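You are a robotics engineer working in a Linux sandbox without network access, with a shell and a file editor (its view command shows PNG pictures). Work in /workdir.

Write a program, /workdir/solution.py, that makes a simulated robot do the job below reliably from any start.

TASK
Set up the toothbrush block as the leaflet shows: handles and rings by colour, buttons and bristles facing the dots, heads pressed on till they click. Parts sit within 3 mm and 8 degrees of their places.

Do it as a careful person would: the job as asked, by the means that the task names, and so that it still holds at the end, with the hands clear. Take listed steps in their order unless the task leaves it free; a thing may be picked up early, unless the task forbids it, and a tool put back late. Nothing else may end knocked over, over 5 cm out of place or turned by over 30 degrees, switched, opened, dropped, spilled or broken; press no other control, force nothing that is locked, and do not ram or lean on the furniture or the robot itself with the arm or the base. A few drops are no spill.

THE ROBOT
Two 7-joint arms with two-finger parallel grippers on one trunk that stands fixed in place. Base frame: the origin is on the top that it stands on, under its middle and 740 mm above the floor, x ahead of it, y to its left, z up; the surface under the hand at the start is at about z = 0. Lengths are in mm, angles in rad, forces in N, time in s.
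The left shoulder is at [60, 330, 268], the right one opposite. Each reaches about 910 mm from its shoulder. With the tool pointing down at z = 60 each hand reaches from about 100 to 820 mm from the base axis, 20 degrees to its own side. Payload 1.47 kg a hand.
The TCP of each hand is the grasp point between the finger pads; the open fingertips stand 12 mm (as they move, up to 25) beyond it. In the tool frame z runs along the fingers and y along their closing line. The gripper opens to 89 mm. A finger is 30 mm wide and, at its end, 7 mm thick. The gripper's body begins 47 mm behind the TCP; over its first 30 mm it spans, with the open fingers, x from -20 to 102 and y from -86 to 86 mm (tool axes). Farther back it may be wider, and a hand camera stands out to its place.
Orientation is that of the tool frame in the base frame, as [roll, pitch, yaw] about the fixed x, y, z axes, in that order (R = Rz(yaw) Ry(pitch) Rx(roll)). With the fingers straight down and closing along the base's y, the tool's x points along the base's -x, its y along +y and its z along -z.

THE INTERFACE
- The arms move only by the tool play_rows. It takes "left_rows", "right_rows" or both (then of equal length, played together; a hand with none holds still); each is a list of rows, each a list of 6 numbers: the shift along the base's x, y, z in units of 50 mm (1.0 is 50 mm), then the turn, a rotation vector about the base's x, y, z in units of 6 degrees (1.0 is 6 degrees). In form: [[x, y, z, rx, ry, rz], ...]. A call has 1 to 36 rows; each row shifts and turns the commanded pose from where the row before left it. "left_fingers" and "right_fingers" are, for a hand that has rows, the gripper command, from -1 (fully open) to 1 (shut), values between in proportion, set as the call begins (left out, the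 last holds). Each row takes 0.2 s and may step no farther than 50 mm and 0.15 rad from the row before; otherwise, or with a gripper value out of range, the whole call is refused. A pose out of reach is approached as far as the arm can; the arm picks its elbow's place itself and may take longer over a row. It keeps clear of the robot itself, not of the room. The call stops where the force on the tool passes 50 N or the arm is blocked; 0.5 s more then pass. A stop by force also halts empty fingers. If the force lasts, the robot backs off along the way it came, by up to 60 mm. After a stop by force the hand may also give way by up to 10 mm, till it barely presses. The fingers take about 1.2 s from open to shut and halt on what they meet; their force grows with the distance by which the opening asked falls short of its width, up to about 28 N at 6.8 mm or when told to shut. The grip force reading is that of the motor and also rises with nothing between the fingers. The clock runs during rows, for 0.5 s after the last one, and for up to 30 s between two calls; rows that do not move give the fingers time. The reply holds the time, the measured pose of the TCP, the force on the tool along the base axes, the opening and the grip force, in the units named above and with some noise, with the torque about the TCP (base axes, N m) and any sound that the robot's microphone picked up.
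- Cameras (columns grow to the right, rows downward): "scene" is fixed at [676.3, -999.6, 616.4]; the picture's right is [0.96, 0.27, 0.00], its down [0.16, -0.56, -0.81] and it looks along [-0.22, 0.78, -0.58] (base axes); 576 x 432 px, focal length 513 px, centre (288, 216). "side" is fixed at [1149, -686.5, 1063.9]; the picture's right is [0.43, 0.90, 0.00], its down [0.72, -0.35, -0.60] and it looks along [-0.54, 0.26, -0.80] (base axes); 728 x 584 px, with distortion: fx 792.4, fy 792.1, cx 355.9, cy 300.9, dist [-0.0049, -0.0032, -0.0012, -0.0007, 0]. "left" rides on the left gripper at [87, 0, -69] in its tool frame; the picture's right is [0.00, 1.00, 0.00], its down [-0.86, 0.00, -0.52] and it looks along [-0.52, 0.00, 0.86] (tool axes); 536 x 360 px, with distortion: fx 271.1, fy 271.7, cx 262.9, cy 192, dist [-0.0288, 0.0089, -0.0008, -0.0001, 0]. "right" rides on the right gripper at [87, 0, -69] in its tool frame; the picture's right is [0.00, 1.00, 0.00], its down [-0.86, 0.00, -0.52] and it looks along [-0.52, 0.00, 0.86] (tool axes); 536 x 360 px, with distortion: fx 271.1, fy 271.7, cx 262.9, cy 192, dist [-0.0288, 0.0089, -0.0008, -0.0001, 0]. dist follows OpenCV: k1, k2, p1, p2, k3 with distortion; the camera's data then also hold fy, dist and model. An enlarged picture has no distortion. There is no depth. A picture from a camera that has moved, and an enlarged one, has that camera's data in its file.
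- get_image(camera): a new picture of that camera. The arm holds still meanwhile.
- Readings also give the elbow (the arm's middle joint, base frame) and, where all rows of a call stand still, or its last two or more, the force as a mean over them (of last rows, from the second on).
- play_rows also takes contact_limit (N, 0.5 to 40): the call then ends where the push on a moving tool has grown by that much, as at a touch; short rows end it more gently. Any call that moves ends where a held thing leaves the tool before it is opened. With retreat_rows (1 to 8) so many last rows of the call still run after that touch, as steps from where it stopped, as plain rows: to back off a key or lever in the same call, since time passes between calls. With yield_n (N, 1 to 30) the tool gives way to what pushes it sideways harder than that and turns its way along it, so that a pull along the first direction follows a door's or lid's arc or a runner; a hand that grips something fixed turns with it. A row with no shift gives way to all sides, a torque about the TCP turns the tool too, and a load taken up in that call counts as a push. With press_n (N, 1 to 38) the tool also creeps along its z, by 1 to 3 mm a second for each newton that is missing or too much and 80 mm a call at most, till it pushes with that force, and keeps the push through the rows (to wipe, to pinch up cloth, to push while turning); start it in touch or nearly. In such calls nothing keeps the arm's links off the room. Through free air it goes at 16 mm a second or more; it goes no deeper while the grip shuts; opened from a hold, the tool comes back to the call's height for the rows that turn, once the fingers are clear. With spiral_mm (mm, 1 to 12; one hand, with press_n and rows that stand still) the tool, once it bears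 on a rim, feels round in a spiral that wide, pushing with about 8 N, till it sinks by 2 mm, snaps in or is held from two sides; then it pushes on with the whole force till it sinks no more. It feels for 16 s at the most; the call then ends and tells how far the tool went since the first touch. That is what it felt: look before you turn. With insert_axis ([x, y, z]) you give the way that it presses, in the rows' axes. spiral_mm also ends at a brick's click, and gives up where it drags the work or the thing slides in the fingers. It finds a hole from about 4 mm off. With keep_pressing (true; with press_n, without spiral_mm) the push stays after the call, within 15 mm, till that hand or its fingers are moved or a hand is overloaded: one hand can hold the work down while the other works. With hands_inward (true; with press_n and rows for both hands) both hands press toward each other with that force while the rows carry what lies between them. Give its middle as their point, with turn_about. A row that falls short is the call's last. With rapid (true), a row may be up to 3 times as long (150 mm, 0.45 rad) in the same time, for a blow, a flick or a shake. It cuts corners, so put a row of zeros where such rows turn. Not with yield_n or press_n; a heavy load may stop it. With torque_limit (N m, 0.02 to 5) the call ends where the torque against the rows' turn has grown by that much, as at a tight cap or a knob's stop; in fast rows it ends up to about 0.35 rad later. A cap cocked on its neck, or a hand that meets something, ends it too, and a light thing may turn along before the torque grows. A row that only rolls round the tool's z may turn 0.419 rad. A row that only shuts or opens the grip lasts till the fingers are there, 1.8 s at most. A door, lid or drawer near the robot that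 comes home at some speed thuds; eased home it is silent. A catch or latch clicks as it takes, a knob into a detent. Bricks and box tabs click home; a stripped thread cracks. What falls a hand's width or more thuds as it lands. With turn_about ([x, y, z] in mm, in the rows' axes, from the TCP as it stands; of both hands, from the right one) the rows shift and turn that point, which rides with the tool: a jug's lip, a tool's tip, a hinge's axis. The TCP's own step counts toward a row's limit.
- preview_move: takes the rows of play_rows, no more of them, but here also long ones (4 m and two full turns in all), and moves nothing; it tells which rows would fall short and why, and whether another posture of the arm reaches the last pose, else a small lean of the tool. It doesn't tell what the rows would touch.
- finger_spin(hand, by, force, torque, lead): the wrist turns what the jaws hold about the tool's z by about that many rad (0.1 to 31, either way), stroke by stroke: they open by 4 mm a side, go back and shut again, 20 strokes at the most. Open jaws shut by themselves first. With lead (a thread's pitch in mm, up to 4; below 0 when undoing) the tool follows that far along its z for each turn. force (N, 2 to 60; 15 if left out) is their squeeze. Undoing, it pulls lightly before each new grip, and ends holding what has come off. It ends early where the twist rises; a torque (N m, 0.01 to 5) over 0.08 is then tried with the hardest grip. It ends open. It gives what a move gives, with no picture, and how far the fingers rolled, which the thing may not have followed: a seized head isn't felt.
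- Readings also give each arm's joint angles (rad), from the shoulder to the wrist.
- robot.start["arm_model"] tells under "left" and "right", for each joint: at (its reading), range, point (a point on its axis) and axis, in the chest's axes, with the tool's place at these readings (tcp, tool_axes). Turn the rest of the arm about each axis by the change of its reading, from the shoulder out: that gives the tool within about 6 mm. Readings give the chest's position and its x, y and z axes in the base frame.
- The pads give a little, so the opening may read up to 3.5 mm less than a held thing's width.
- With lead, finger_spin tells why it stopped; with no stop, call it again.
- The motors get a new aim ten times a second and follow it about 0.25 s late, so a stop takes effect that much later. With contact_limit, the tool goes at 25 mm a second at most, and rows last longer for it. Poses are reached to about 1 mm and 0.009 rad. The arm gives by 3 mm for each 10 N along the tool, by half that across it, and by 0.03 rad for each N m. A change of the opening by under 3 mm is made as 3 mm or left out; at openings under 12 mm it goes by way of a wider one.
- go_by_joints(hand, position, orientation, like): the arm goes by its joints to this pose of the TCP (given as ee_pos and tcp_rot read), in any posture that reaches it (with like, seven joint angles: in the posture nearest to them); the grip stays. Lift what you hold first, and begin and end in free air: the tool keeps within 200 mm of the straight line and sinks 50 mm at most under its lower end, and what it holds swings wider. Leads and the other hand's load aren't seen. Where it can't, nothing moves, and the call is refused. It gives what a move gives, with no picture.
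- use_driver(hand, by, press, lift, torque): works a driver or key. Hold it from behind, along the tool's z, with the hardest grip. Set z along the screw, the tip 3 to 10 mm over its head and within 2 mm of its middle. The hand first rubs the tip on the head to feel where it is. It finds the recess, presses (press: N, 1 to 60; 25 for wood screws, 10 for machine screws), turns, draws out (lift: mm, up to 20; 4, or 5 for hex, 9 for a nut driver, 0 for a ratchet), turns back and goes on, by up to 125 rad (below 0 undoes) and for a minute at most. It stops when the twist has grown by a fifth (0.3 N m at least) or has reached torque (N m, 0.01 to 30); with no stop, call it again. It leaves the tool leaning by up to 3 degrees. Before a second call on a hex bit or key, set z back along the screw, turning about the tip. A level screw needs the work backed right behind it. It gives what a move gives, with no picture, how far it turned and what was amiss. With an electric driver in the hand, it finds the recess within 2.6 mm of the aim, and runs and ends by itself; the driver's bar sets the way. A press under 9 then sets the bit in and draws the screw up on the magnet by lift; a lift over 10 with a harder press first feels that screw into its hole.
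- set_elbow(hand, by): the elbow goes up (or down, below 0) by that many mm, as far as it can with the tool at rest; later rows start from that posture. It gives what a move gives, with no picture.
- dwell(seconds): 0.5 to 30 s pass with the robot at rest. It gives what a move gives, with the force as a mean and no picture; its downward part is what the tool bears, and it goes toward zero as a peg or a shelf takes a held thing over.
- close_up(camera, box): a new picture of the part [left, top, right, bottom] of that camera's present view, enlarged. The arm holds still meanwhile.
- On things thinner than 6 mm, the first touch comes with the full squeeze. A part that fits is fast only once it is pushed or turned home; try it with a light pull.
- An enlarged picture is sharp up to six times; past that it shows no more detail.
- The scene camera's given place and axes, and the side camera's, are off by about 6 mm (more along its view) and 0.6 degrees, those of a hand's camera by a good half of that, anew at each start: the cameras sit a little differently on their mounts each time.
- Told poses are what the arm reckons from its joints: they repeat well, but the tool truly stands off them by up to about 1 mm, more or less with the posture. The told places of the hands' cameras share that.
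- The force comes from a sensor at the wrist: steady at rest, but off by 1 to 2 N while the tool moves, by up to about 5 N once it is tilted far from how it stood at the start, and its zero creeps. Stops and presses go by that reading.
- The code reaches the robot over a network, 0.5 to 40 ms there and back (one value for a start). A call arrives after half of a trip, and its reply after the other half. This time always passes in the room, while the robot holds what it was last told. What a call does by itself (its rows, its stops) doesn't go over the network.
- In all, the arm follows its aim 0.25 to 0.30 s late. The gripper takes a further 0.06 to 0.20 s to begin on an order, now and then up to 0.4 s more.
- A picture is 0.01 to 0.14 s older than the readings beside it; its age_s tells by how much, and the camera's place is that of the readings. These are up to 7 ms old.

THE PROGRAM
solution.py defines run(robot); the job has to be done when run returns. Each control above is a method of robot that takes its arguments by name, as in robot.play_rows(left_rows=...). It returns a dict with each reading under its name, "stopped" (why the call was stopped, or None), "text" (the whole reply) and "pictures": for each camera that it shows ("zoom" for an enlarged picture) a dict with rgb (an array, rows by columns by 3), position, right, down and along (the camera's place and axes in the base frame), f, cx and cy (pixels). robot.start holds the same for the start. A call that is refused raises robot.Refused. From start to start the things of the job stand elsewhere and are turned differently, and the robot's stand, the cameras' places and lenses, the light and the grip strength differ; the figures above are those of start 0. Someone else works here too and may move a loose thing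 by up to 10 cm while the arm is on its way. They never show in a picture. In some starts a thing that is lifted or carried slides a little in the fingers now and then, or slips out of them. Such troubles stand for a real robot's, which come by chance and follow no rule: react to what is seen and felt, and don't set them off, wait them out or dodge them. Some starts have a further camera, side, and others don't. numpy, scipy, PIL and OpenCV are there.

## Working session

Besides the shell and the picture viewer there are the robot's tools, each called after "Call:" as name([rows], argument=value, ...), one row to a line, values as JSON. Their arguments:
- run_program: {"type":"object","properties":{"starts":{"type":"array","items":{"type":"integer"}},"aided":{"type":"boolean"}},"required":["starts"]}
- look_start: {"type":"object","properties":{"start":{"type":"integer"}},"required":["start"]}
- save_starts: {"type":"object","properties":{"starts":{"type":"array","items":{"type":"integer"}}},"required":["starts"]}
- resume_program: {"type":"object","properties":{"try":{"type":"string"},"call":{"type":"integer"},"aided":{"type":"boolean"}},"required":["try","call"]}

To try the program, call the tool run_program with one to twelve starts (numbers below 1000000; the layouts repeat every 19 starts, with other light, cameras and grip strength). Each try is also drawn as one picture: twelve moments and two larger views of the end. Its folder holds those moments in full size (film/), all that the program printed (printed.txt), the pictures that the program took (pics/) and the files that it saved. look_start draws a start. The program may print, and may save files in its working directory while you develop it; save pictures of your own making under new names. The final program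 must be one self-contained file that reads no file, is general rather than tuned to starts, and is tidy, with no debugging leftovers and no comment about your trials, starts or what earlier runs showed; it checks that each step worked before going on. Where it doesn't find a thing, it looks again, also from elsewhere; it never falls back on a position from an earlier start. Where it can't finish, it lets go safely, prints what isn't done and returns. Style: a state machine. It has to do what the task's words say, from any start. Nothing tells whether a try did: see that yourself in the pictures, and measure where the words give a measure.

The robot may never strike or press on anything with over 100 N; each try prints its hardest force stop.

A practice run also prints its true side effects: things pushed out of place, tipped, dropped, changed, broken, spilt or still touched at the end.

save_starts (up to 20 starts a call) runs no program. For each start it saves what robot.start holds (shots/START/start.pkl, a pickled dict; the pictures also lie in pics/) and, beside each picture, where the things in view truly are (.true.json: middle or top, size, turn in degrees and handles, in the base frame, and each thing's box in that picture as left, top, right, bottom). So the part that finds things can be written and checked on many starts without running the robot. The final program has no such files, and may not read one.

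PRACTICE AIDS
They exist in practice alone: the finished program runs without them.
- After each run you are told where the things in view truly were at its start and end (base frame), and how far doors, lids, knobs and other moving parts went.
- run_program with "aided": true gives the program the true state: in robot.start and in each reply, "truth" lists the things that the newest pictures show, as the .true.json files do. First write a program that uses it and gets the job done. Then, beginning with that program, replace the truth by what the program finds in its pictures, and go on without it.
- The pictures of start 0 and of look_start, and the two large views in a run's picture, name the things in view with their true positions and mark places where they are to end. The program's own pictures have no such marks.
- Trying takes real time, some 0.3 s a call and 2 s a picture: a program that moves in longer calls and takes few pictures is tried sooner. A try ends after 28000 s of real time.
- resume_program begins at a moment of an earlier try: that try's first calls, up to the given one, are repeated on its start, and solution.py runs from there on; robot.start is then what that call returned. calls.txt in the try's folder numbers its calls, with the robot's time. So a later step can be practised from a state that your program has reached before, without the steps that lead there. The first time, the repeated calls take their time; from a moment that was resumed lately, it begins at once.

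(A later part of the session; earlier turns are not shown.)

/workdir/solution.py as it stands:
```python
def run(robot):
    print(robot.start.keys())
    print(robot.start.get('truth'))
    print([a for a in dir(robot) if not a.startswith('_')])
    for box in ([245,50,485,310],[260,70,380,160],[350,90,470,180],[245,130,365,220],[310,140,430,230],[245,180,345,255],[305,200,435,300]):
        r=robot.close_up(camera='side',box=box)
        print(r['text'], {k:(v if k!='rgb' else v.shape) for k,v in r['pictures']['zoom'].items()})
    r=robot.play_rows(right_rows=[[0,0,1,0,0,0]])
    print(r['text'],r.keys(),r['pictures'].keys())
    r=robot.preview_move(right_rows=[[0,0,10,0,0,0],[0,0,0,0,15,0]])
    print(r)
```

```bash
cd /workdir; ls -R runs/002_start5; cat runs/002_start5/calls.txt; cut -c1-900 runs/002_start5/printed.txt
```

```text
runs/002_start5:
calls.txt
film
film.png
pics
printed.txt
solution.py

runs/002_start5/film:
00_0s.png
01_0s.png
02_0s.png
03_0s.png
04_0s.png
05_0s.png
06_1s.png
07_1s.png
08_1s.png
09_1s.png
10_1s.png
11_1s.png

runs/002_start5/pics:
000_left.json
000_left.png
000_right.json
000_right.png
000_scene.json
000_scene.png
000_side.json
000_side.png
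001_zoom.json
001_zoom.png
002_zoom.json
002_zoom.png
003_zoom.json
003_zoom.png
004_zoom.json
004_zoom.png
005_zoom.json
005_zoom.png
006_zoom.json
006_zoom.png
007_zoom.json
007_zoom.png
1 0.1 s close_up
2 0.1 s close_up
3 0.1 s close_up
4 0.2 s close_up
5 0.2 s close_up
6 0.3 s close_up
7 0.3 s close_up
8 1.1 s play_rows
9 1.1 s preview_move
dict_keys(['stopped', 'text', 'clock', 'left_ee_pos', 'left_tcp_rot', 'left_wrist_force', 'left_moment', 'left_grip_width', 'left_grip_force', 'left_joint angles', 'left_elbow', 'right_ee_pos', 'right_tcp_rot', 'right_wrist_force', 'right_moment', 'right_grip_width', 'right_grip_force', 'right_joint angles', 'right_elbow', 'chest position', 'chest axes', 'truth', 'pictures', 'arm_model'])
[{'name': 'toothbrush block', 'centre': [301.0, -307.0, 15.0], 'size': [256.0, 84.0, 30.0], 'yaw': 40.0, 'tilt': 0, 'foot_top_z': [0.0, 30.0]}, {'name': 'teal toothbrush handle', 'centre': [159.0, -174.0, 79.0], 'size': [27.0, 27.0, 158.0], 'yaw': 15.0, 'tilt': 0, 'foot_top_z': [0.0, 158.0]}, {'name': 'teal marker ring', 'centre': [552.0, -552.0, 13.0], 'size': [20.0, 20.0, 6.0], 'yaw': -130.0, 'tilt': 0, 'foot_top_z': [10.0, 16.0]}, {'name': 'brush cover', 'centre': [338.0, -413.0, 18.0], 'size': [27.0, 27.0, 36.0], 'yaw': 97.0, 'tilt': 0, 'foot_top_z': [0.0, 36.0]}, {'name': 'pink toothbrush handle', 'centre': [95.0, -132.0, 79.0], 'size': [27.0, 27.0, 158.0], 'yaw': -83.0, 'tilt': 0, 'foot_top_z': [0.0, 158.0]}, {'name': 'pink marker ring', 'centre': [412.0, -684.0, 3.0], 'size': [20.0, 20.0, 6.0], 'yaw': 116.0, 'tilt': 0, 'foot_top_z': [0.0, 6.0]}, {'name': 'brush cover', 'centre': [
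['Refused', 'start']
2.23 times; it has an f, cx and cy of its own {'position': array([  283.1, -1104.8,   683.8]), 'right': array([ 0.9707, -0.2405,  0.    ]), 'down': array([-0.1506, -0.608 , -0.7795]), 'along': array([ 0.1874,  0.7567, -0.6264]), 'f': 1490.2, 'cx': 343.5, 'cy': 560.6, 'age_s': 0.101, 'rgb': (581, 728, 3)}
6.07 times; it has an f, cx and cy of its own {'position': array([  283.1, -1104.8,   683.8]), 'right': array([ 0.9707, -0.2405,  0.    ]), 'down': array([-0.1506, -0.608 , -0.7795]), 'along': array([ 0.1874,  0.7567, -0.6264]), 'f': 4046.9, 'cx': 581.5, 'cy': 1418.3, 'age_s': 0.108, 'rgb': (581, 728, 3)}
6.06 times; it has an f, cx and cy of its own {'position': array([  283.1, -1104.8,   683.8]), 'right': array([ 0.9707, -0.2405,  0.    ]), 'down': array([-0.1506, -0.608 , -0.7795]), 'along': array([ 0.1874,  0.7567, -0.6264]), 'f': 4044.1, 'cx': 35.7, 'cy': 1296.4, 'age_s': 0.114, 'rgb': (581, 728, 3)}
6.07 times; it has an f, cx and cy of its own {'position': array([  283.1, -1104.8,   683.8]), 'right': array([ 0.9707, -0.2405,  0.    ]), 'down': array([-0.1506, -0.608 , -0.7795]), 'along': array([ 0.1874,  0.7567, -0.6264]), 'f': 4046.9, 'cx': 672.3, 'cy': 1054.3, 'age_s': 0.121, 'rgb': (581, 728, 3)}
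6.07 times; it has an f, cx and cy of its own {'position': array([  283.1, -1104.8,   683.8]), 'right': array([ 0.9707, -0.2405,  0.    ]), 'down': array([-0.1506, -0.608 , -0.7795]), 'along': array([ 0.1874,  0.7567, -0.6264]), 'f': 4046.9, 'cx': 278.1, 'cy': 993.7, 'age_s': 0.094, 'rgb': (581, 728, 3)}
7.29 times; it has an f, cx and cy of its own {'position': array([  283.1, -1104.8,   683.8]), 'right': array([ 0.9707, -0.2405,  0.    ]), 'down': array([-0.1506, -0.608 , -0.7795]), 'along': array([ 0.1874,  0.7567, -0.6264]), 'f': 4859.0, 'cx': 807.3, 'cy': 898.2, 'age_s': 0.101, 'rgb': (581, 728, 3)}
5.60 times; it has an f, cx and cy of its own {'position': array([  283.1, -1104.8,   683.8]), 'right': array([ 0.9707, -0.2405,  0.    ]), 'down': array([-0.1506, -0.608 , -0.7795]), 'along': array([ 0.1874,  0.7567, -0.6264]), 'f': 3733.6, 'cx': 285.0, 'cy': 575.5, 'age_s': 0.107, 'rgb': (581, 728, 3)}
clock: 1.1
left_ee_pos: [462.2, -18.5, 335.8]
left_tcp_rot: [3.141, 0.0, -3.14]
left_wrist_force: [-0.1, 0.1, 0.0]
left_moment: [-0.02, -0.02, 0.0]
left_grip_width: 88.8
left_grip_force: 0.1
left_joint angles: [0.473, 0.197, 0.276, 1.497, -0.054, 1.456, -2.389]
left_elbow: [148.8, 267.9, 545.0]
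right_ee_pos: [186.4, -709.1, 334.3]
right_tcp_rot: [-3.142, 0.0, -3.14]
right_wrist_force: [-0.3, 0.3, -0.2]
right_moment: [-0.03, -0.04, 0.01]
right_grip_width: 88.8
right_grip_force: 0.0
right_joint angles: [-1.196, -0.271, -0.047, 2.016, -0.012, 1.395, 1.902]
right_elbow: [47.9, -305.1, 563.9]
right joints allow a turn about the tool's z of: [1.222, -5.934]
chest position: [0.0, -0.1, 268.0]
chest axes: [[1.0, 0.0, 0.0], [0.0, 1.0, 0.0], [0.0, 0.0, 1.0]] dict_keys(['stopped', 'text', 'clock', 'left_ee_pos', 'left_tcp_rot', 'left_wrist_force', 'left_moment', 'left_grip_width', 'left_grip_force', 'left_joint angles', 'left_elbow', 'right_ee_pos', 'right_tcp_rot', 'right_wrist_force', 'right_moment', 'right_grip_width', 'right_grip_force', 'right_joint angles', 'right_elbow', "right joints allow a turn about the tool's z of", 'chest position', 'chest axes', 'truth', 'pictures']) dict_keys([])
{'stopped': None, 'text': 'right hand would fall short: row 1, 2 (row 1: the arm is stretched; short by 251.0 mm and 0.0 rad; no clear posture reaches the last pose from here; it does with the tool turned by [0.0, 0.367, 0.367] rad about the base axes)', 'right hand would fall short': 'row 1, 2 (row 1: the arm is stretched; short by 251.0 mm and 0.0 rad; no clear posture reaches the last pose from here; it does with the tool turned by [0.0, 0.367, 0.367] rad about the base axes)', 'truth': [{'name': 'toothbrush block', 'centre': [301.0, -307.0, 15.0], 'size': [256.0, 84.0, 30.0], 'yaw': 40.0, 'tilt': 0, 'foot_top_z': [0.0, 30.0]}, {'name': 'teal toothbrush handle', 'centre': [159.0, -174.0, 79.0], 'size': [27.0, 27.0, 158.0], 'yaw': 15.0, 'tilt': 0, 'foot_top_z': [0.0, 158.0]}, {'name': 'teal marker ring', 'centre': [552.0, -552.0, 13.0], 'size': [20.0, 20.0, 6.0], 'yaw': -130.0, 'tilt':
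```

```bash
cd /workdir; cat > mont.py <<'E'
import sys
from PIL import Image, ImageDraw
def mont(fs,out,cols=3,w=None):
    ims=[Image.open(f).convert('RGB') for f in fs]
    if w: ims=[i.resize((w,int(i.height*w/i.width)),Image.LANCZOS) for i in ims]
    W=max(i.width for i in ims);H=max(i.height for i in ims)
    M=Image.new('RGB',(W*cols,H*((len(ims)+cols-1)//cols)))
    for k,i in enumerate(ims):
        ImageDraw.Draw(i).text((3,3),'/'.join(fs[k].split('/')[-3::2])[-30:],fill=(255,0,0))
        M.paste(i,(k%cols*W,k//cols*H))
    M.save(out)
if __name__=='__main__':
    mont(sys.argv[4:],sys.argv[1],int(sys.argv[2]),int(sys.argv[3]) or None)
E
python3 mont.py /tmp/a.png 3 660 runs/002_start5/pics/00[2-7]_zoom.png
```

```text
(no output)
```

View /tmp/a.png

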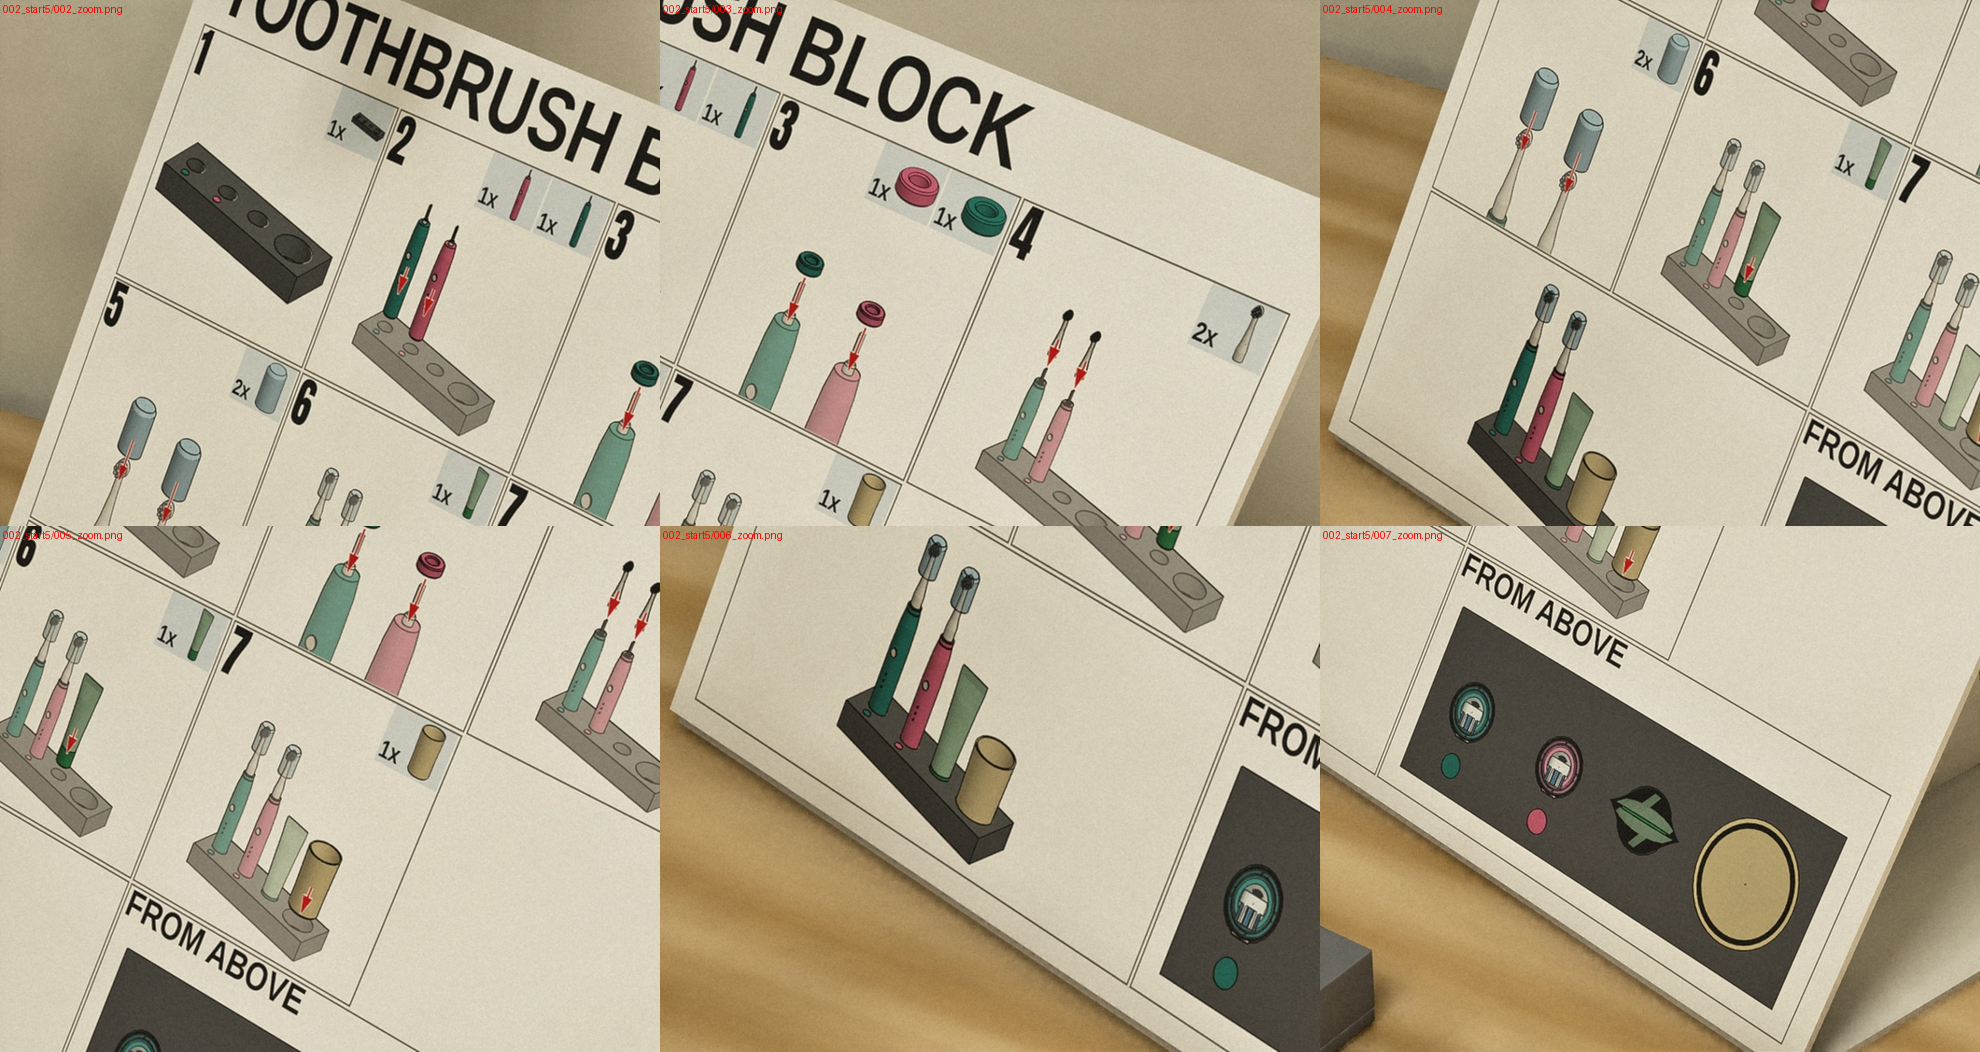

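```bash
cd /workdir; cat > xbase.py <<'E'
import numpy as np, pickle
from scipy.spatial.transform import Rotation as Rot
def pose(r,h): return np.array(r[h+'_ee_pos']), Rot.from_euler('xyz',r[h+'_tcp_rot']).as_matrix()
def down(yaw,tilt=0):
    # yaw (deg): direction of tool x (camera side) in base; tilt about tool y
    return Rot.from_euler('z',yaw,degrees=True).as_matrix()@np.diag([1.,-1,-1])@Rot.from_euler('y',tilt,degrees=True).as_matrix()
class X:
    def __init__(s,robot): s.r=robot; s.last=robot.start; s.log=[]
    def move(s,h,p,R=None,step=45,**k):
        p0,R0=pose(s.last,h)
        if R is None: R=R0
        d=np.array(p)-p0; w=Rot.from_matrix(R@R0.T).as_rotvec()
        n=int(max(1,np.ceil(np.linalg.norm(d)/step),np.ceil(np.linalg.norm(w)/.14)))
        n=min(n,36)
        s.last=s.r.play_rows(**{h+'_rows':[list(d/n/50)+list(np.degrees(w)/n/6)]*n},**k)
        s.show(h,'move %s'%np.round(p,1)); return s.last
    def show(s,h,t):
        r=s.last
        print(t,'->',r['clock'],r[h+'_ee_pos'],r[h+'_tcp_rot'],'F',r[h+'_wrist_force'],'w',r[h+'_grip_width'],r[h+'_grip_force'],'q',r[h+'_joint angles'],r['stopped'],{k:v for k,v in r.items() if not k.startswith(('left_','right_','chest')) and 'allow' not in k and k not in('text','truth','pictures','clock','stopped')} or '')
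    def grip(s,h,w,n=1):
        s.last=s.r.play_rows(**{h+'_rows':[[0]*6]*n,h+'_fingers':float(np.clip(1-2*w/89,-1,1))}); s.show(h,'grip %s'%w)
    def zoom(s,cam,p,size):
        if cam in('left','right'):
            t,R=pose(s.last,cam); c=t+R@[87,0,-69]; A=R@np.array([[0,1,0],[-.8556,0,-.5178],[-.5178,0,.8556]]).T
        else:
            P=s.r.start['pictures'][cam]; c=P['position']; A=np.array([P['right'],P['down'],P['along']]).T
        P=s.r.start['pictures'][cam]; H,W=P['rgb'].shape[:2]
        v=A.T@(np.array(p)-c); u=P['f']*v[:2]/v[2]+[P['cx'],P['cy']]; hh=min(H/2,max(H/12,P['f']*size/2/v[2])); hw=hh*W/H
        u=np.clip(u,[hw,hh],[W-hw,H-hh])
        r=s.r.close_up(camera=cam,box=[float(x) for x in(u[0]-hw,u[1]-hh,u[0]+hw,u[1]+hh)])
        s.log.append((cam,{k:v for k,v in s.last.items() if k!='pictures'},r))
        print('zoom',len(s.log),cam,np.round(p),r['text'])
        return r
    def look(s,h,p,az,el,dist):
        # camera at azimuth/elevation from p, aimed at it
        R=down(az,-(58.82-el))
        a=R@[-.5178,0,.8556]; c=np.array(p)-a*dist
        return c-R@[87,0,-69],R
    def save(s): pickle.dump(s.log,open('log.pkl','wb'))
E
cat xbase.py > solution.py; cat >> solution.py <<'E'
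def run(robot):
    x=X(robot)
    P=np.array([480,620,310.])
    c=robot.start['pictures']['side']['position']; az=np.degrees(np.arctan2(c[1]-P[1],c[0]-P[0]))
    x.zoom('side',[0,0,100],260); x.zoom('side',[0,0,400],700)
    x.move('left',P,down(az+90))
    x.zoom('side',P+[0,0,100],330)
    x.grip('left',20)
    x.zoom('side',P+[0,0,30],130)
    x.move('left',P,down(az+180))
    x.zoom('side',P+[0,0,100],330)
    for w in (89,60,40,20,0):
        x.grip('left',w)
        x.zoom('side',P+[0,0,30],150)
        r=robot.get_image(camera='left'); print(r['text'],r.keys())
    x.save()
E
```

```text
(no output)
```

Call:
run_program(starts=[7], aided=true)

```text
start 7: the program ran to its end; ended at 16 s after 23 calls; force stops 0; side effects: none; picture: runs/003_start7/film.png
truly, at the start (base frame, mm): toothbrush block middle [306.0, 354.0, 15.0], turned 163.0 degrees; teal toothbrush handle middle [458.0, 477.0, 79.0], turned -99.0 degrees; teal marker ring middle [110.0, 61.0, 13.0], turned -131.0 degrees; brush cover middle [20.0, 189.0, 18.0], turned -1.0 degrees; pink toothbrush handle middle [500.0, 430.0, 79.0], turned -141.0 degrees; pink marker ring middle [42.0, 69.0, 9.0], turned -9.0 degrees; brush cover middle [314.0, -2.0, 18.0], turned 70.0 degrees; rinsing beaker middle [166.0, 241.0, 43.0], turned 147.0 degrees; mint toothpaste tube middle [360.0, 531.0, 65.0], turned 128.0 degrees; brush head middle [180.0, 167.0, 44.0], turned -165.0 degrees; brush head middle [144.0, 131.0, 44.0], turned -100.0 degrees; leaflet middle [594.0, 185.0, 133.0], turned -144.0 degrees
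truly, at the end (base frame, mm): toothbrush block middle [306.0, 354.0, 15.0], turned 163.0 degrees; teal toothbrush handle middle [458.0, 477.0, 79.0], turned -99.0 degrees; teal marker ring middle [110.0, 61.0, 13.0], turned -131.0 degrees; brush cover middle [20.0, 189.0, 18.0], turned -1.0 degrees; pink toothbrush handle middle [500.0, 430.0, 79.0], turned -141.0 degrees; pink marker ring middle [42.0, 69.0, 9.0], turned -9.0 degrees; brush cover middle [314.0, -2.0, 18.0], turned 70.0 degrees; rinsing beaker middle [166.0, 241.0, 43.0], turned 147.0 degrees; mint toothpaste tube middle [360.0, 531.0, 65.0], turned 128.0 degrees; brush head middle [180.0, 167.0, 44.0], turned -165.0 degrees; brush head middle [144.0, 131.0, 44.0], turned -100.0 degrees; leaflet middle [594.0, 185.0, 133.0], turned -144.0 degrees
zoom 1 side [  0   0 100] 4.88 times; it has an f, cx and cy of its own
zoom 2 side [  0   0 400] 1.70 times; it has an f, cx and cy of its own
move [480. 620. 310.] -> 2.1 [480.1, 620.0, 310.9] [-3.14, 0.0, 2.25] F [-0.1, 0.2, 0.1] w 88.7 0.3 q [-0.719, 0.108, 0.122, 1.674, -0.014, 1.361, 1.655] None 
zoom 3 side [480. 620. 410.] 1.38 times; it has an f, cx and cy of its own
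grip 20 -> 3.9 [480.0, 619.9, 309.6] [-3.14, -0.002, 2.25] F [-0.1, 0.1, -0.3] w 19.9 0.2 q [-0.719, 0.108, 0.122, 1.677, -0.014, 1.358, 1.656] None 
zoom 4 side [480. 620. 340.] 3.65 times; it has an f, cx and cy of its own
move [480. 620. 310.] -> 8.5 [479.7, 619.9, 310.3] [3.136, 0.0, -2.461] F [-0.1, 0.0, 0.0] w 19.9 0.0 q [0.571, 0.78, -1.71, 1.625, 0.768, 1.627, 2.686] None 
zoom 5 side [480. 620. 410.] 1.38 times; it has an f, cx and cy of its own
grip 89 -> 10.3 [479.6, 620.0, 309.9] [3.136, 0.0, -2.461] F [0.0, -0.1, -0.3] w 88.7 0.0 q [0.571, 0.78, -1.709, 1.625, 0.766, 1.627, 2.684] None 
zoom 6 side [480. 620. 340.] 3.16 times; it has an f, cx and cy of its own
taken dict_keys(['stopped', 'text', 'taken', 'truth', 'pictures'])
grip 60 -> 11.5 [479.6, 620.0, 309.9] [3.136, 0.0, -2.461] F [-0.1, 0.1, -0.1] w 60.0 0.1 q [0.571, 0.78, -1.709, 1.625, 0.766, 1.627, 2.684] None 
zoom 7 side [480. 620. 340.] 3.16 times; it has an f, cx and cy of its own
taken dict_keys(['stopped', 'text', 'taken', 'truth', 'pictures'])
grip 40 -> 12.8 [479.6, 620.0, 309.9] [3.136, 0.0, -2.461] F [0.0, 0.2, -0.3] w 40.1 0.1 q [0.571, 0.78, -1.709, 1.625, 0.766, 1.627, 2.684] None 
zoom 8 side [480. 620. 340.] 3.16 times; it has an f, cx and cy of its own
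taken dict_keys(['stopped', 'text', 'taken', 'truth', 'pictures'])
grip 20 -> 14.2 [479.6, 620.0, 309.8] [3.136, 0.0, -2.461] F [-0.1, 0.2, -0.1] w 19.9 0.2 q [0.571, 0.78, -1.709, 1.625, 0.766, 1.627, 2.684] None 
zoom 9 side [480. 620. 340.] 3.16 times; it has an f, cx and cy of its own
taken dict_keys(['stopped', 'text', 'taken', 'truth', 'pictures'])
grip 0 -> 15.5 [479.6, 620.0, 309.8] [3.136, 0.0, -2.461] F [0.2, 0.1, -0.1] w 0.0 22.6 q [0.571, 0.78, -1.709, 1.627, 0.766, 1.625, 2.684] None 
zoom 10 side [480. 620. 340.] 3.16 times; it has an f, cx and cy of its own
taken dict_keys(['stopped', 'text', 'taken', 'truth', 'pictures'])
```

```bash
cd /workdir; cat > rect.py <<'E'
import numpy as np,cv2,pickle
from xbase import pose
def proj(P,X):
    v=(np.asarray(X,float)-P['position'])@np.array([P['right'],P['down'],P['along']]).T
    return np.stack([P['f']*v[...,0]/v[...,2]+P['cx'],P.get('fy',P['f'])*v[...,1]/v[...,2]+P['cy']],-1)
def rect(P,o,a,b,ra,rb,s,grid=10,gamma=.55):
    A,B=np.meshgrid(np.arange(ra[0],ra[1],1/s),np.arange(rb[0],rb[1],1/s))
    uv=proj(P,np.array(o)+A[...,None]*np.array(a)+B[...,None]*np.array(b)).astype('f4')-.5
    im=cv2.remap(P['rgb'],uv[...,0],uv[...,1],cv2.INTER_CUBIC)
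    im=(255*(im/255.)**gamma).astype('u1'); ov=im.copy()
    for g in np.arange(np.ceil(ra[0]/grid)*grid,ra[1],grid):
        x=int(round((g-ra[0])*s)); cv2.line(ov,(x,0),(x,9999),(255,0,0),1)
    for g in np.arange(np.ceil(rb[0]/grid)*grid,rb[1],grid):
        x=int(round((g-rb[0])*s)); cv2.line(ov,(0,x),(9999,x),(255,0,0),1)
    im=cv2.addWeighted(im,.7,ov,.3,0)
    for g in np.arange(np.ceil(ra[0]/grid)*grid,ra[1],grid): cv2.putText(im,'%g'%g,(int((g-ra[0])*s)+1,10),0,.33,(0,0,255))
    for g in np.arange(np.ceil(rb[0]/grid)*grid,rb[1],grid): cv2.putText(im,'%g'%g,(0,int((g-rb[0])*s)-1),0,.33,(0,0,255))
    return im
def hcat(ims,out=None):
    H=max(i.shape[0] for i in ims)
    M=np.hstack([np.pad(i,((0,H-i.shape[0]),(0,2),(0,0))) for i in ims])
    if out: cv2.imwrite(out,M[...,::-1])
    return M
def vcat(ims,out=None):
    W=max(i.shape[1] for i in ims)
    M=np.vstack([np.pad(i,((0,2),(0,W-i.shape[1]),(0,0))) for i in ims])
    if out: cv2.imwrite(out,M[...,::-1])
    return M
E
python3 -c "
from rect import *
L=pickle.load(open('runs/003_start7/log.pkl','rb'))
def f(i,ax,ra,rb,s,g):
    c,st,r=L[i-1]; t,R=pose(st,'left'); return rect(r['pictures']['zoom'],t,R[:,ax],R[:,2],ra,rb,s,g)
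vcat([hcat([f(3,0,(-130,140),(-280,50),2,20),f(5,1,(-130,130),(-280,50),2,20),L[0][2]['pictures']['zoom']['rgb']]),hcat([f(4,0,(-40,40),(-90,45),4,10),f(6,1,(-100,100),(-90,45),4,10),f(9,1,(-80,80),(-90,45),4,10)])],'/tmp/a.png')
"
```

```text
(no output)
```

View /tmp/a.png

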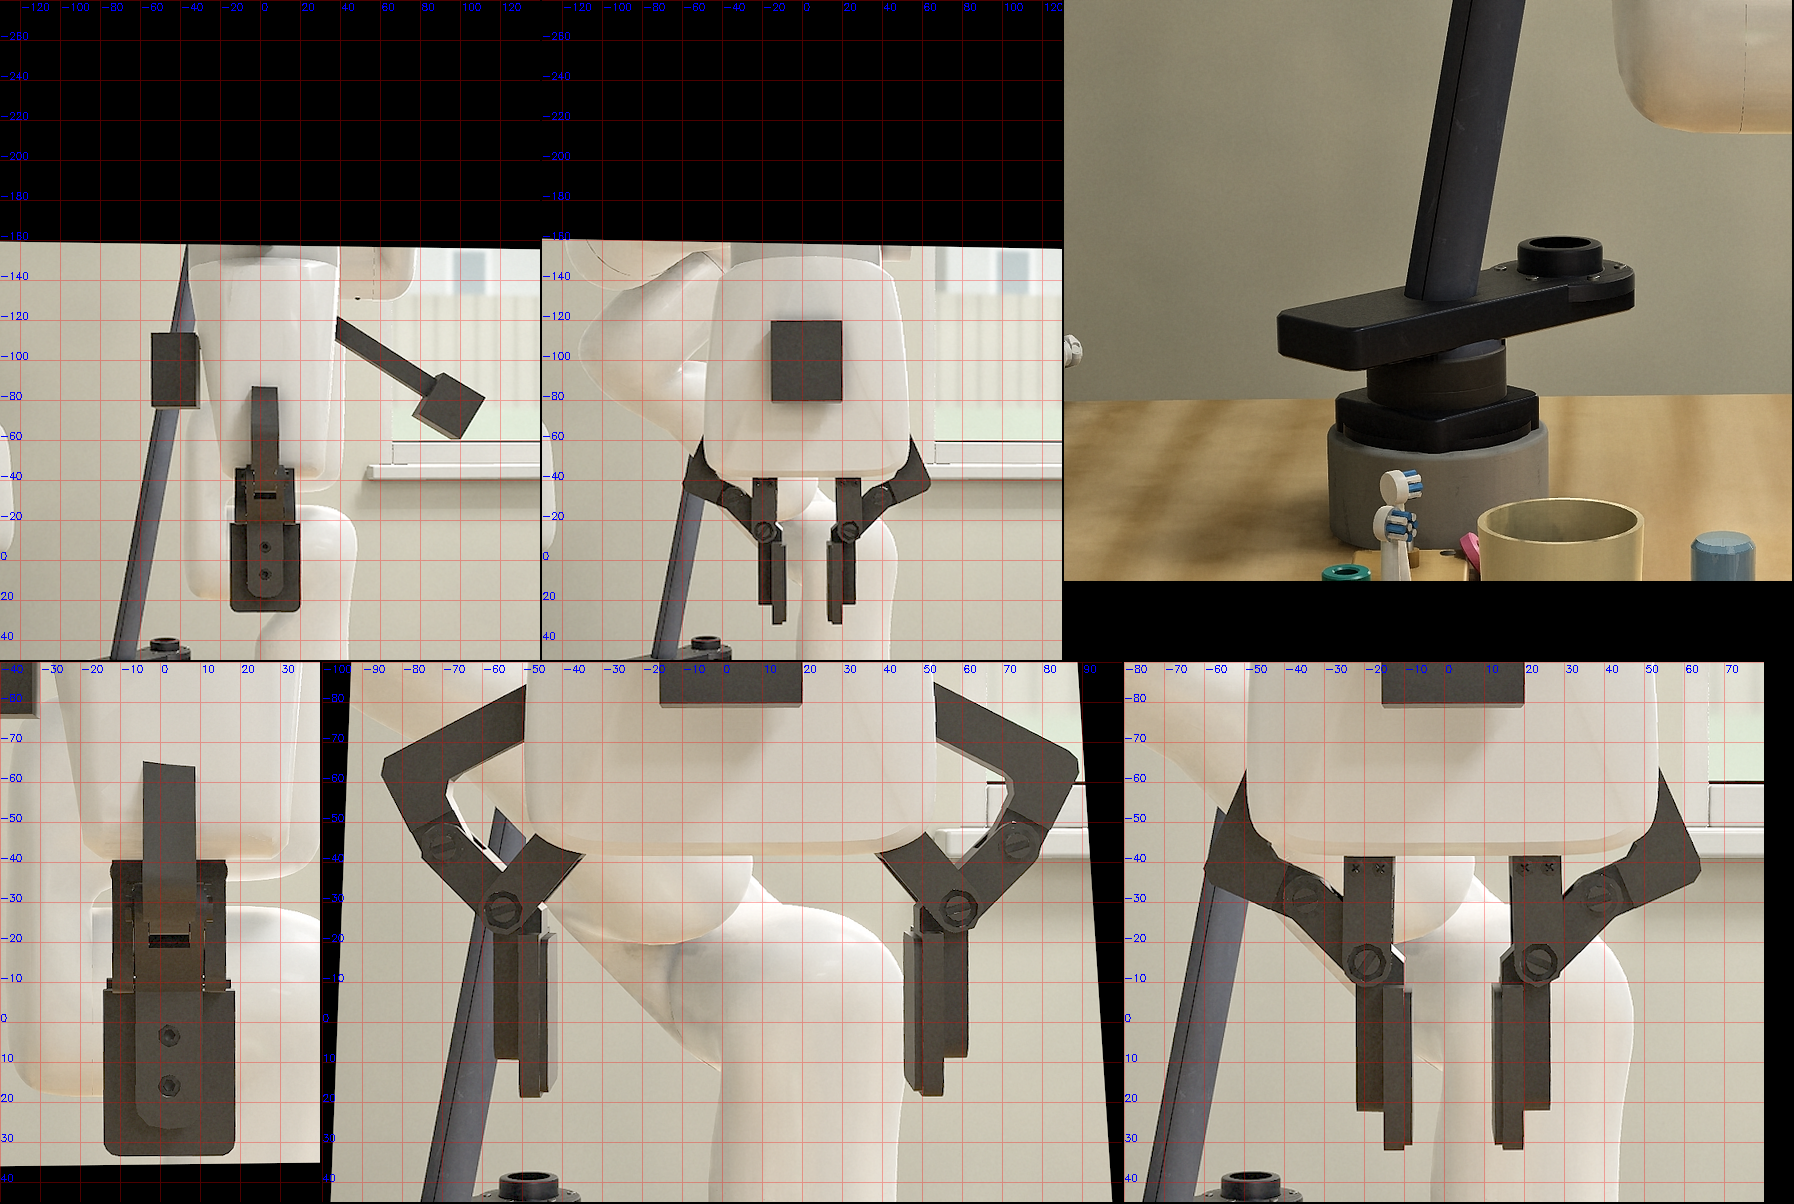

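```bash
cd /workdir; python3 mont.py /tmp/b.png 3 0 runs/003_start7/pics/0[0-9][0-9]_left.png; cat xbase.py > solution.py; cat >> solution.py <<'E'
def run(robot):
    x=X(robot); h='right'
    T={}
    for t in robot.start['truth']: T.setdefault(t['name'],[]).append(np.array(t['centre']))
    def go(p,az,el,d):
        P,R=x.look(h,p,az,el,d)
        p0,R0=pose(x.last,h)
        if np.linalg.norm(P-p0)>60 and min(P[2],p0[2])<200:
            x.move(h,[p0[0],p0[1],max(p0[2],230)]); x.move(h,[P[0],P[1],max(P[2],230)],R)
        x.move(h,P,R); x.grip(h,89)
    B=T['toothbrush block'][0]+[0,0,15]
    for az,el in((180,60),(180,85),(250,75),(110,75),(44,70)):
        go(B,az,el,340); x.zoom(h,B,290)
    for name,i,az,el,d,size in (('teal toothbrush handle',0,70,45,260,150),('teal toothbrush handle',0,0,45,260,150),('mint toothpaste tube',0,180,55,260,130)):
        p=T[name][i]; go(p,az,el,d); x.zoom(h,p,size); x.zoom(h,p+[0,0,60],50)
    for name,i,az,el,d,size in (('brush head',1,180,45,200,70),('brush head',1,260,45,200,70),('brush head',1,180,88,220,40),('teal marker ring',0,180,50,170,30),('teal marker ring',0,180,75,170,30),('brush cover',0,200,50,190,50),('rinsing beaker',0,200,50,240,110)):
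        p=T[name][i]; go(p,az,el,d); x.zoom(h,p,size)
    x.move(h,[400,-450,300],down(180))
    x.save()
E
```

```text
(no output)
```

View /tmp/b.png

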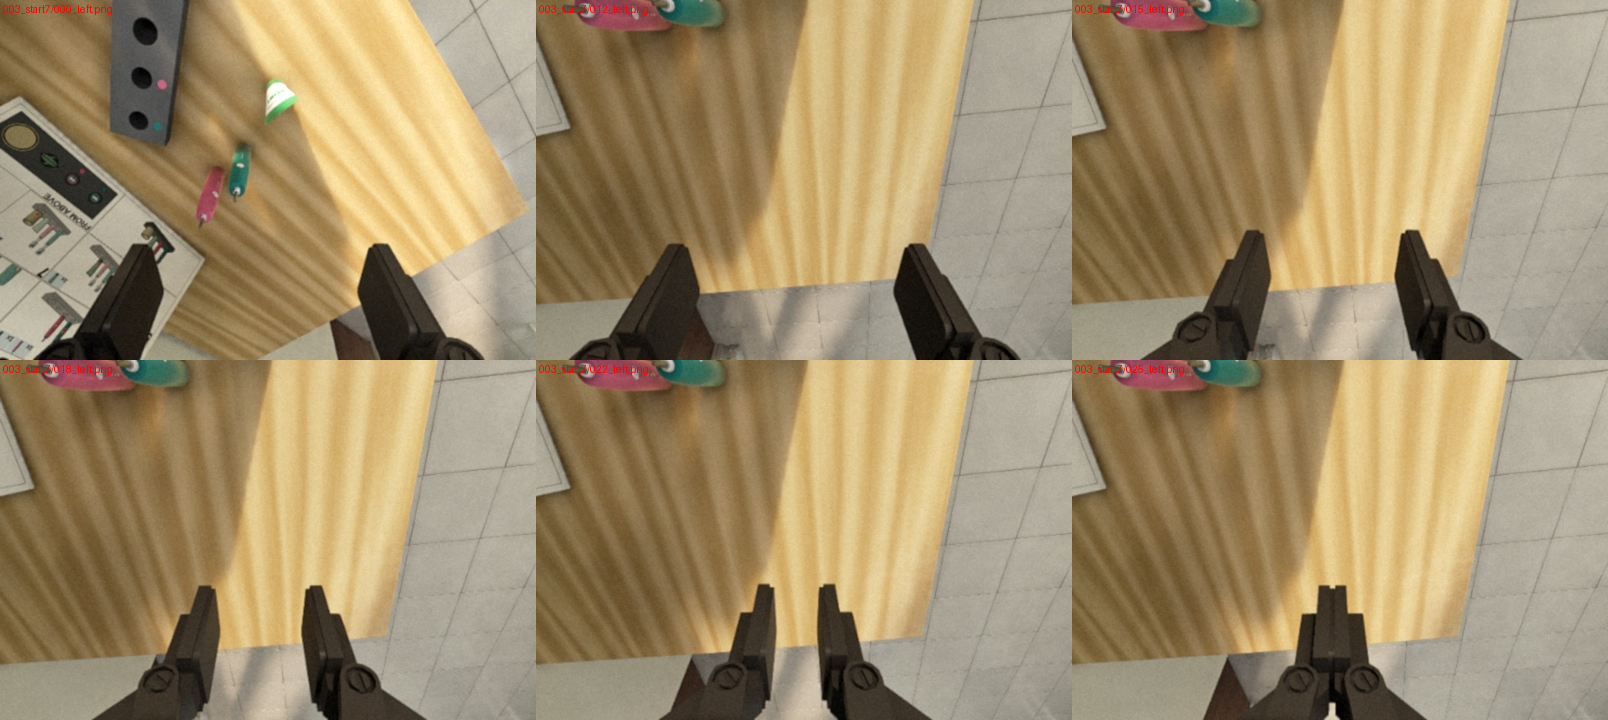

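```bash
cd /workdir; python3 -c "
from xbase import *
for el in (45,58.82,88):
    P,R=X.look(None,'r',[0,0,0],0,el,200); print(P,R@[-.5178,0,.8556],R[:,2])
"
```

```text
[40.47425669  0.         95.20799623] [-0.70718944  0.         -0.70714305] [-0.23887243  0.         -0.97105096]
[ 16.56   0.   102.12] [-0.5178  0.     -0.8556] [ 0.  0. -1.]
[-35.33069984   0.          97.23409715] [-0.03493521  0.         -0.99947373] [ 0.48755492  0.         -0.87309232]
```

```bash
cd /workdir; sed -i "s/    B=T\['toothbrush block'\]/    x.move('left',[400,400,400])\n&/" solution.py; grep -n "left',\[400" solution.py
```

```text
50:    x.move('left',[400,400,400])
```

Call:
run_program(starts=[0], aided=true)

```text
start 0: the program ran to its end; ended at 58 s after 60 calls; force stops 1, the hardest at 69 N; side effects: none; picture: runs/004_start0/film.png
truly, at the start (base frame, mm): toothbrush block middle [425.0, -259.0, 15.0], turned -46.0 degrees; teal toothbrush handle middle [275.0, -232.0, 79.0], turned -19.0 degrees; teal marker ring middle [673.0, -488.0, 3.0], turned -168.0 degrees; brush cover middle [617.0, -299.0, 18.0], turned -72.0 degrees; pink toothbrush handle middle [178.0, -194.0, 79.0], turned -92.0 degrees; pink marker ring middle [703.0, -529.0, 3.0], turned 134.0 degrees; brush cover middle [749.0, -458.0, 18.0], turned 25.0 degrees; rinsing beaker middle [318.0, -379.0, 43.0], turned -4.0 degrees; mint toothpaste tube middle [442.0, -113.0, 65.0], turned -166.0 degrees; brush head middle [505.0, -421.0, 44.0], turned -75.0 degrees; brush head middle [541.0, -457.0, 44.0], turned -10.0 degrees; leaflet middle [599.0, -25.0, 133.0], turned -46.0 degrees
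truly, at the end (base frame, mm): toothbrush block middle [425.0, -259.0, 15.0], turned -46.0 degrees; teal toothbrush handle middle [275.0, -232.0, 79.0], turned -19.0 degrees; teal marker ring middle [673.0, -488.0, 3.0], turned -168.0 degrees; brush cover middle [617.0, -299.0, 18.0], turned -72.0 degrees; pink toothbrush handle middle [178.0, -194.0, 79.0], turned -92.0 degrees; pink marker ring middle [703.0, -529.0, 3.0], turned 134.0 degrees; brush cover middle [749.0, -458.0, 18.0], turned 25.0 degrees; rinsing beaker middle [318.0, -379.0, 43.0], turned -4.0 degrees; mint toothpaste tube middle [442.0, -113.0, 65.0], turned -166.0 degrees; brush head middle [505.0, -421.0, 44.0], turned -75.0 degrees; brush head middle [541.0, -457.0, 44.0], turned -10.0 degrees
ne {'stops so far': '1, the hardest at 69 N'}
grip 89 -> 45.8 [691.8, -487.9, 76.7] [-3.138, -0.265, 3.14] F [-0.2, 0.1, -0.1] w 88.7 0.1 q [-3.063, -1.454, 1.623, 0.564, 1.333, 1.873, 2.632] None {'stops so far': '1, the hardest at 69 N'}
zoom 16 right [ 673. -488.    3.] 5.96 times; it has an f, cx and cy of its own
move [ 691.8 -487.9  230. ] -> 46.7 [689.2, -487.4, 105.4] [-3.133, -0.256, 3.14] F [-0.3, -0.1, 0.2] w 88.7 0.1 q [-3.039, -1.41, 1.606, 0.597, 1.316, 1.902, 2.615] None {'right hand out of reach, approached as far as the arm can': 'row 1 (row 1: joint 1 at its end (1 is at the shoulder); short by 10.0 mm and 0.0 rad)', 'stops so far': '1, the hardest at 69 N'}
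move [ 592.9 -307.8  230. ] -> 48.7 [593.2, -308.4, 230.8] [3.141, 0.15, -2.796] F [-0.1, 0.1, -0.3] w 88.7 0.0 q [-1.962, -1.241, 1.274, 1.838, 1.3, 1.681, 2.07] None {'stops so far': '1, the hardest at 69 N'}
move [ 592.9 -307.8  108.7] -> 49.9 [593.4, -307.5, 108.0] [3.138, 0.155, -2.796] F [0.4, 0.2, 0.0] w 88.7 0.0 q [-1.925, -1.379, 1.478, 1.99, 1.499, 1.513, 2.009] None {'stops so far': '1, the hardest at 69 N'}
grip 89 -> 50.7 [593.4, -307.3, 108.3] [3.14, 0.155, -2.796] F [0.2, 0.3, 0.0] w 88.7 0.0 q [-1.925, -1.379, 1.477, 1.99, 1.499, 1.513, 2.009] None {'stops so far': '1, the hardest at 69 N'}
zoom 17 right [ 617. -299.   18.] 4.99 times; it has an f, cx and cy of its own
move [ 593.4 -307.3  230. ] -> 51.9 [592.7, -308.2, 230.0] [3.14, 0.155, -2.796] F [0.0, 0.3, -0.1] w 88.7 0.0 q [-1.96, -1.243, 1.274, 1.845, 1.307, 1.681, 2.066] None {'stops so far': '1, the hardest at 69 N'}
move [ 263.7 -398.7  230. ] -> 54.3 [264.6, -398.1, 229.7] [3.138, 0.157, -2.794] F [0.4, 0.2, -0.2] w 88.7 0.0 q [-1.515, -1.466, 0.611, 2.759, 0.782, 1.791, 1.532] None {'stops so far': '1, the hardest at 69 N'}
move [ 263.7 -398.7  172. ] -> 55.3 [263.6, -398.3, 172.5] [-3.138, 0.152, -2.784] F [0.2, 0.3, -0.1] w 88.7 0.1 q [-1.44, -1.539, 0.763, 2.909, 0.923, 1.712, 1.525] None {'stops so far': '1, the hardest at 69 N'}
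grip 89 -> 56.1 [263.6, -398.3, 172.9] [-3.138, 0.152, -2.784] F [0.2, 0.2, 0.0] w 88.7 0.0 q [-1.44, -1.541, 0.761, 2.909, 0.923, 1.714, 1.527] None {'stops so far': '1, the hardest at 69 N'}
zoom 18 right [ 318. -379.   43.] 2.88 times; it has an f, cx and cy of its own
move [ 400 -450  300] -> 57.7 [400.1, -450.1, 299.5] [3.14, -0.005, 3.141] F [0.0, -0.2, -0.1] w 88.7 0.0 q [-1.948, -1.157, 0.935, 2.136, 0.859, 1.819, 1.967] None {'stops so far': '1, the hardest at 69 N'}
```

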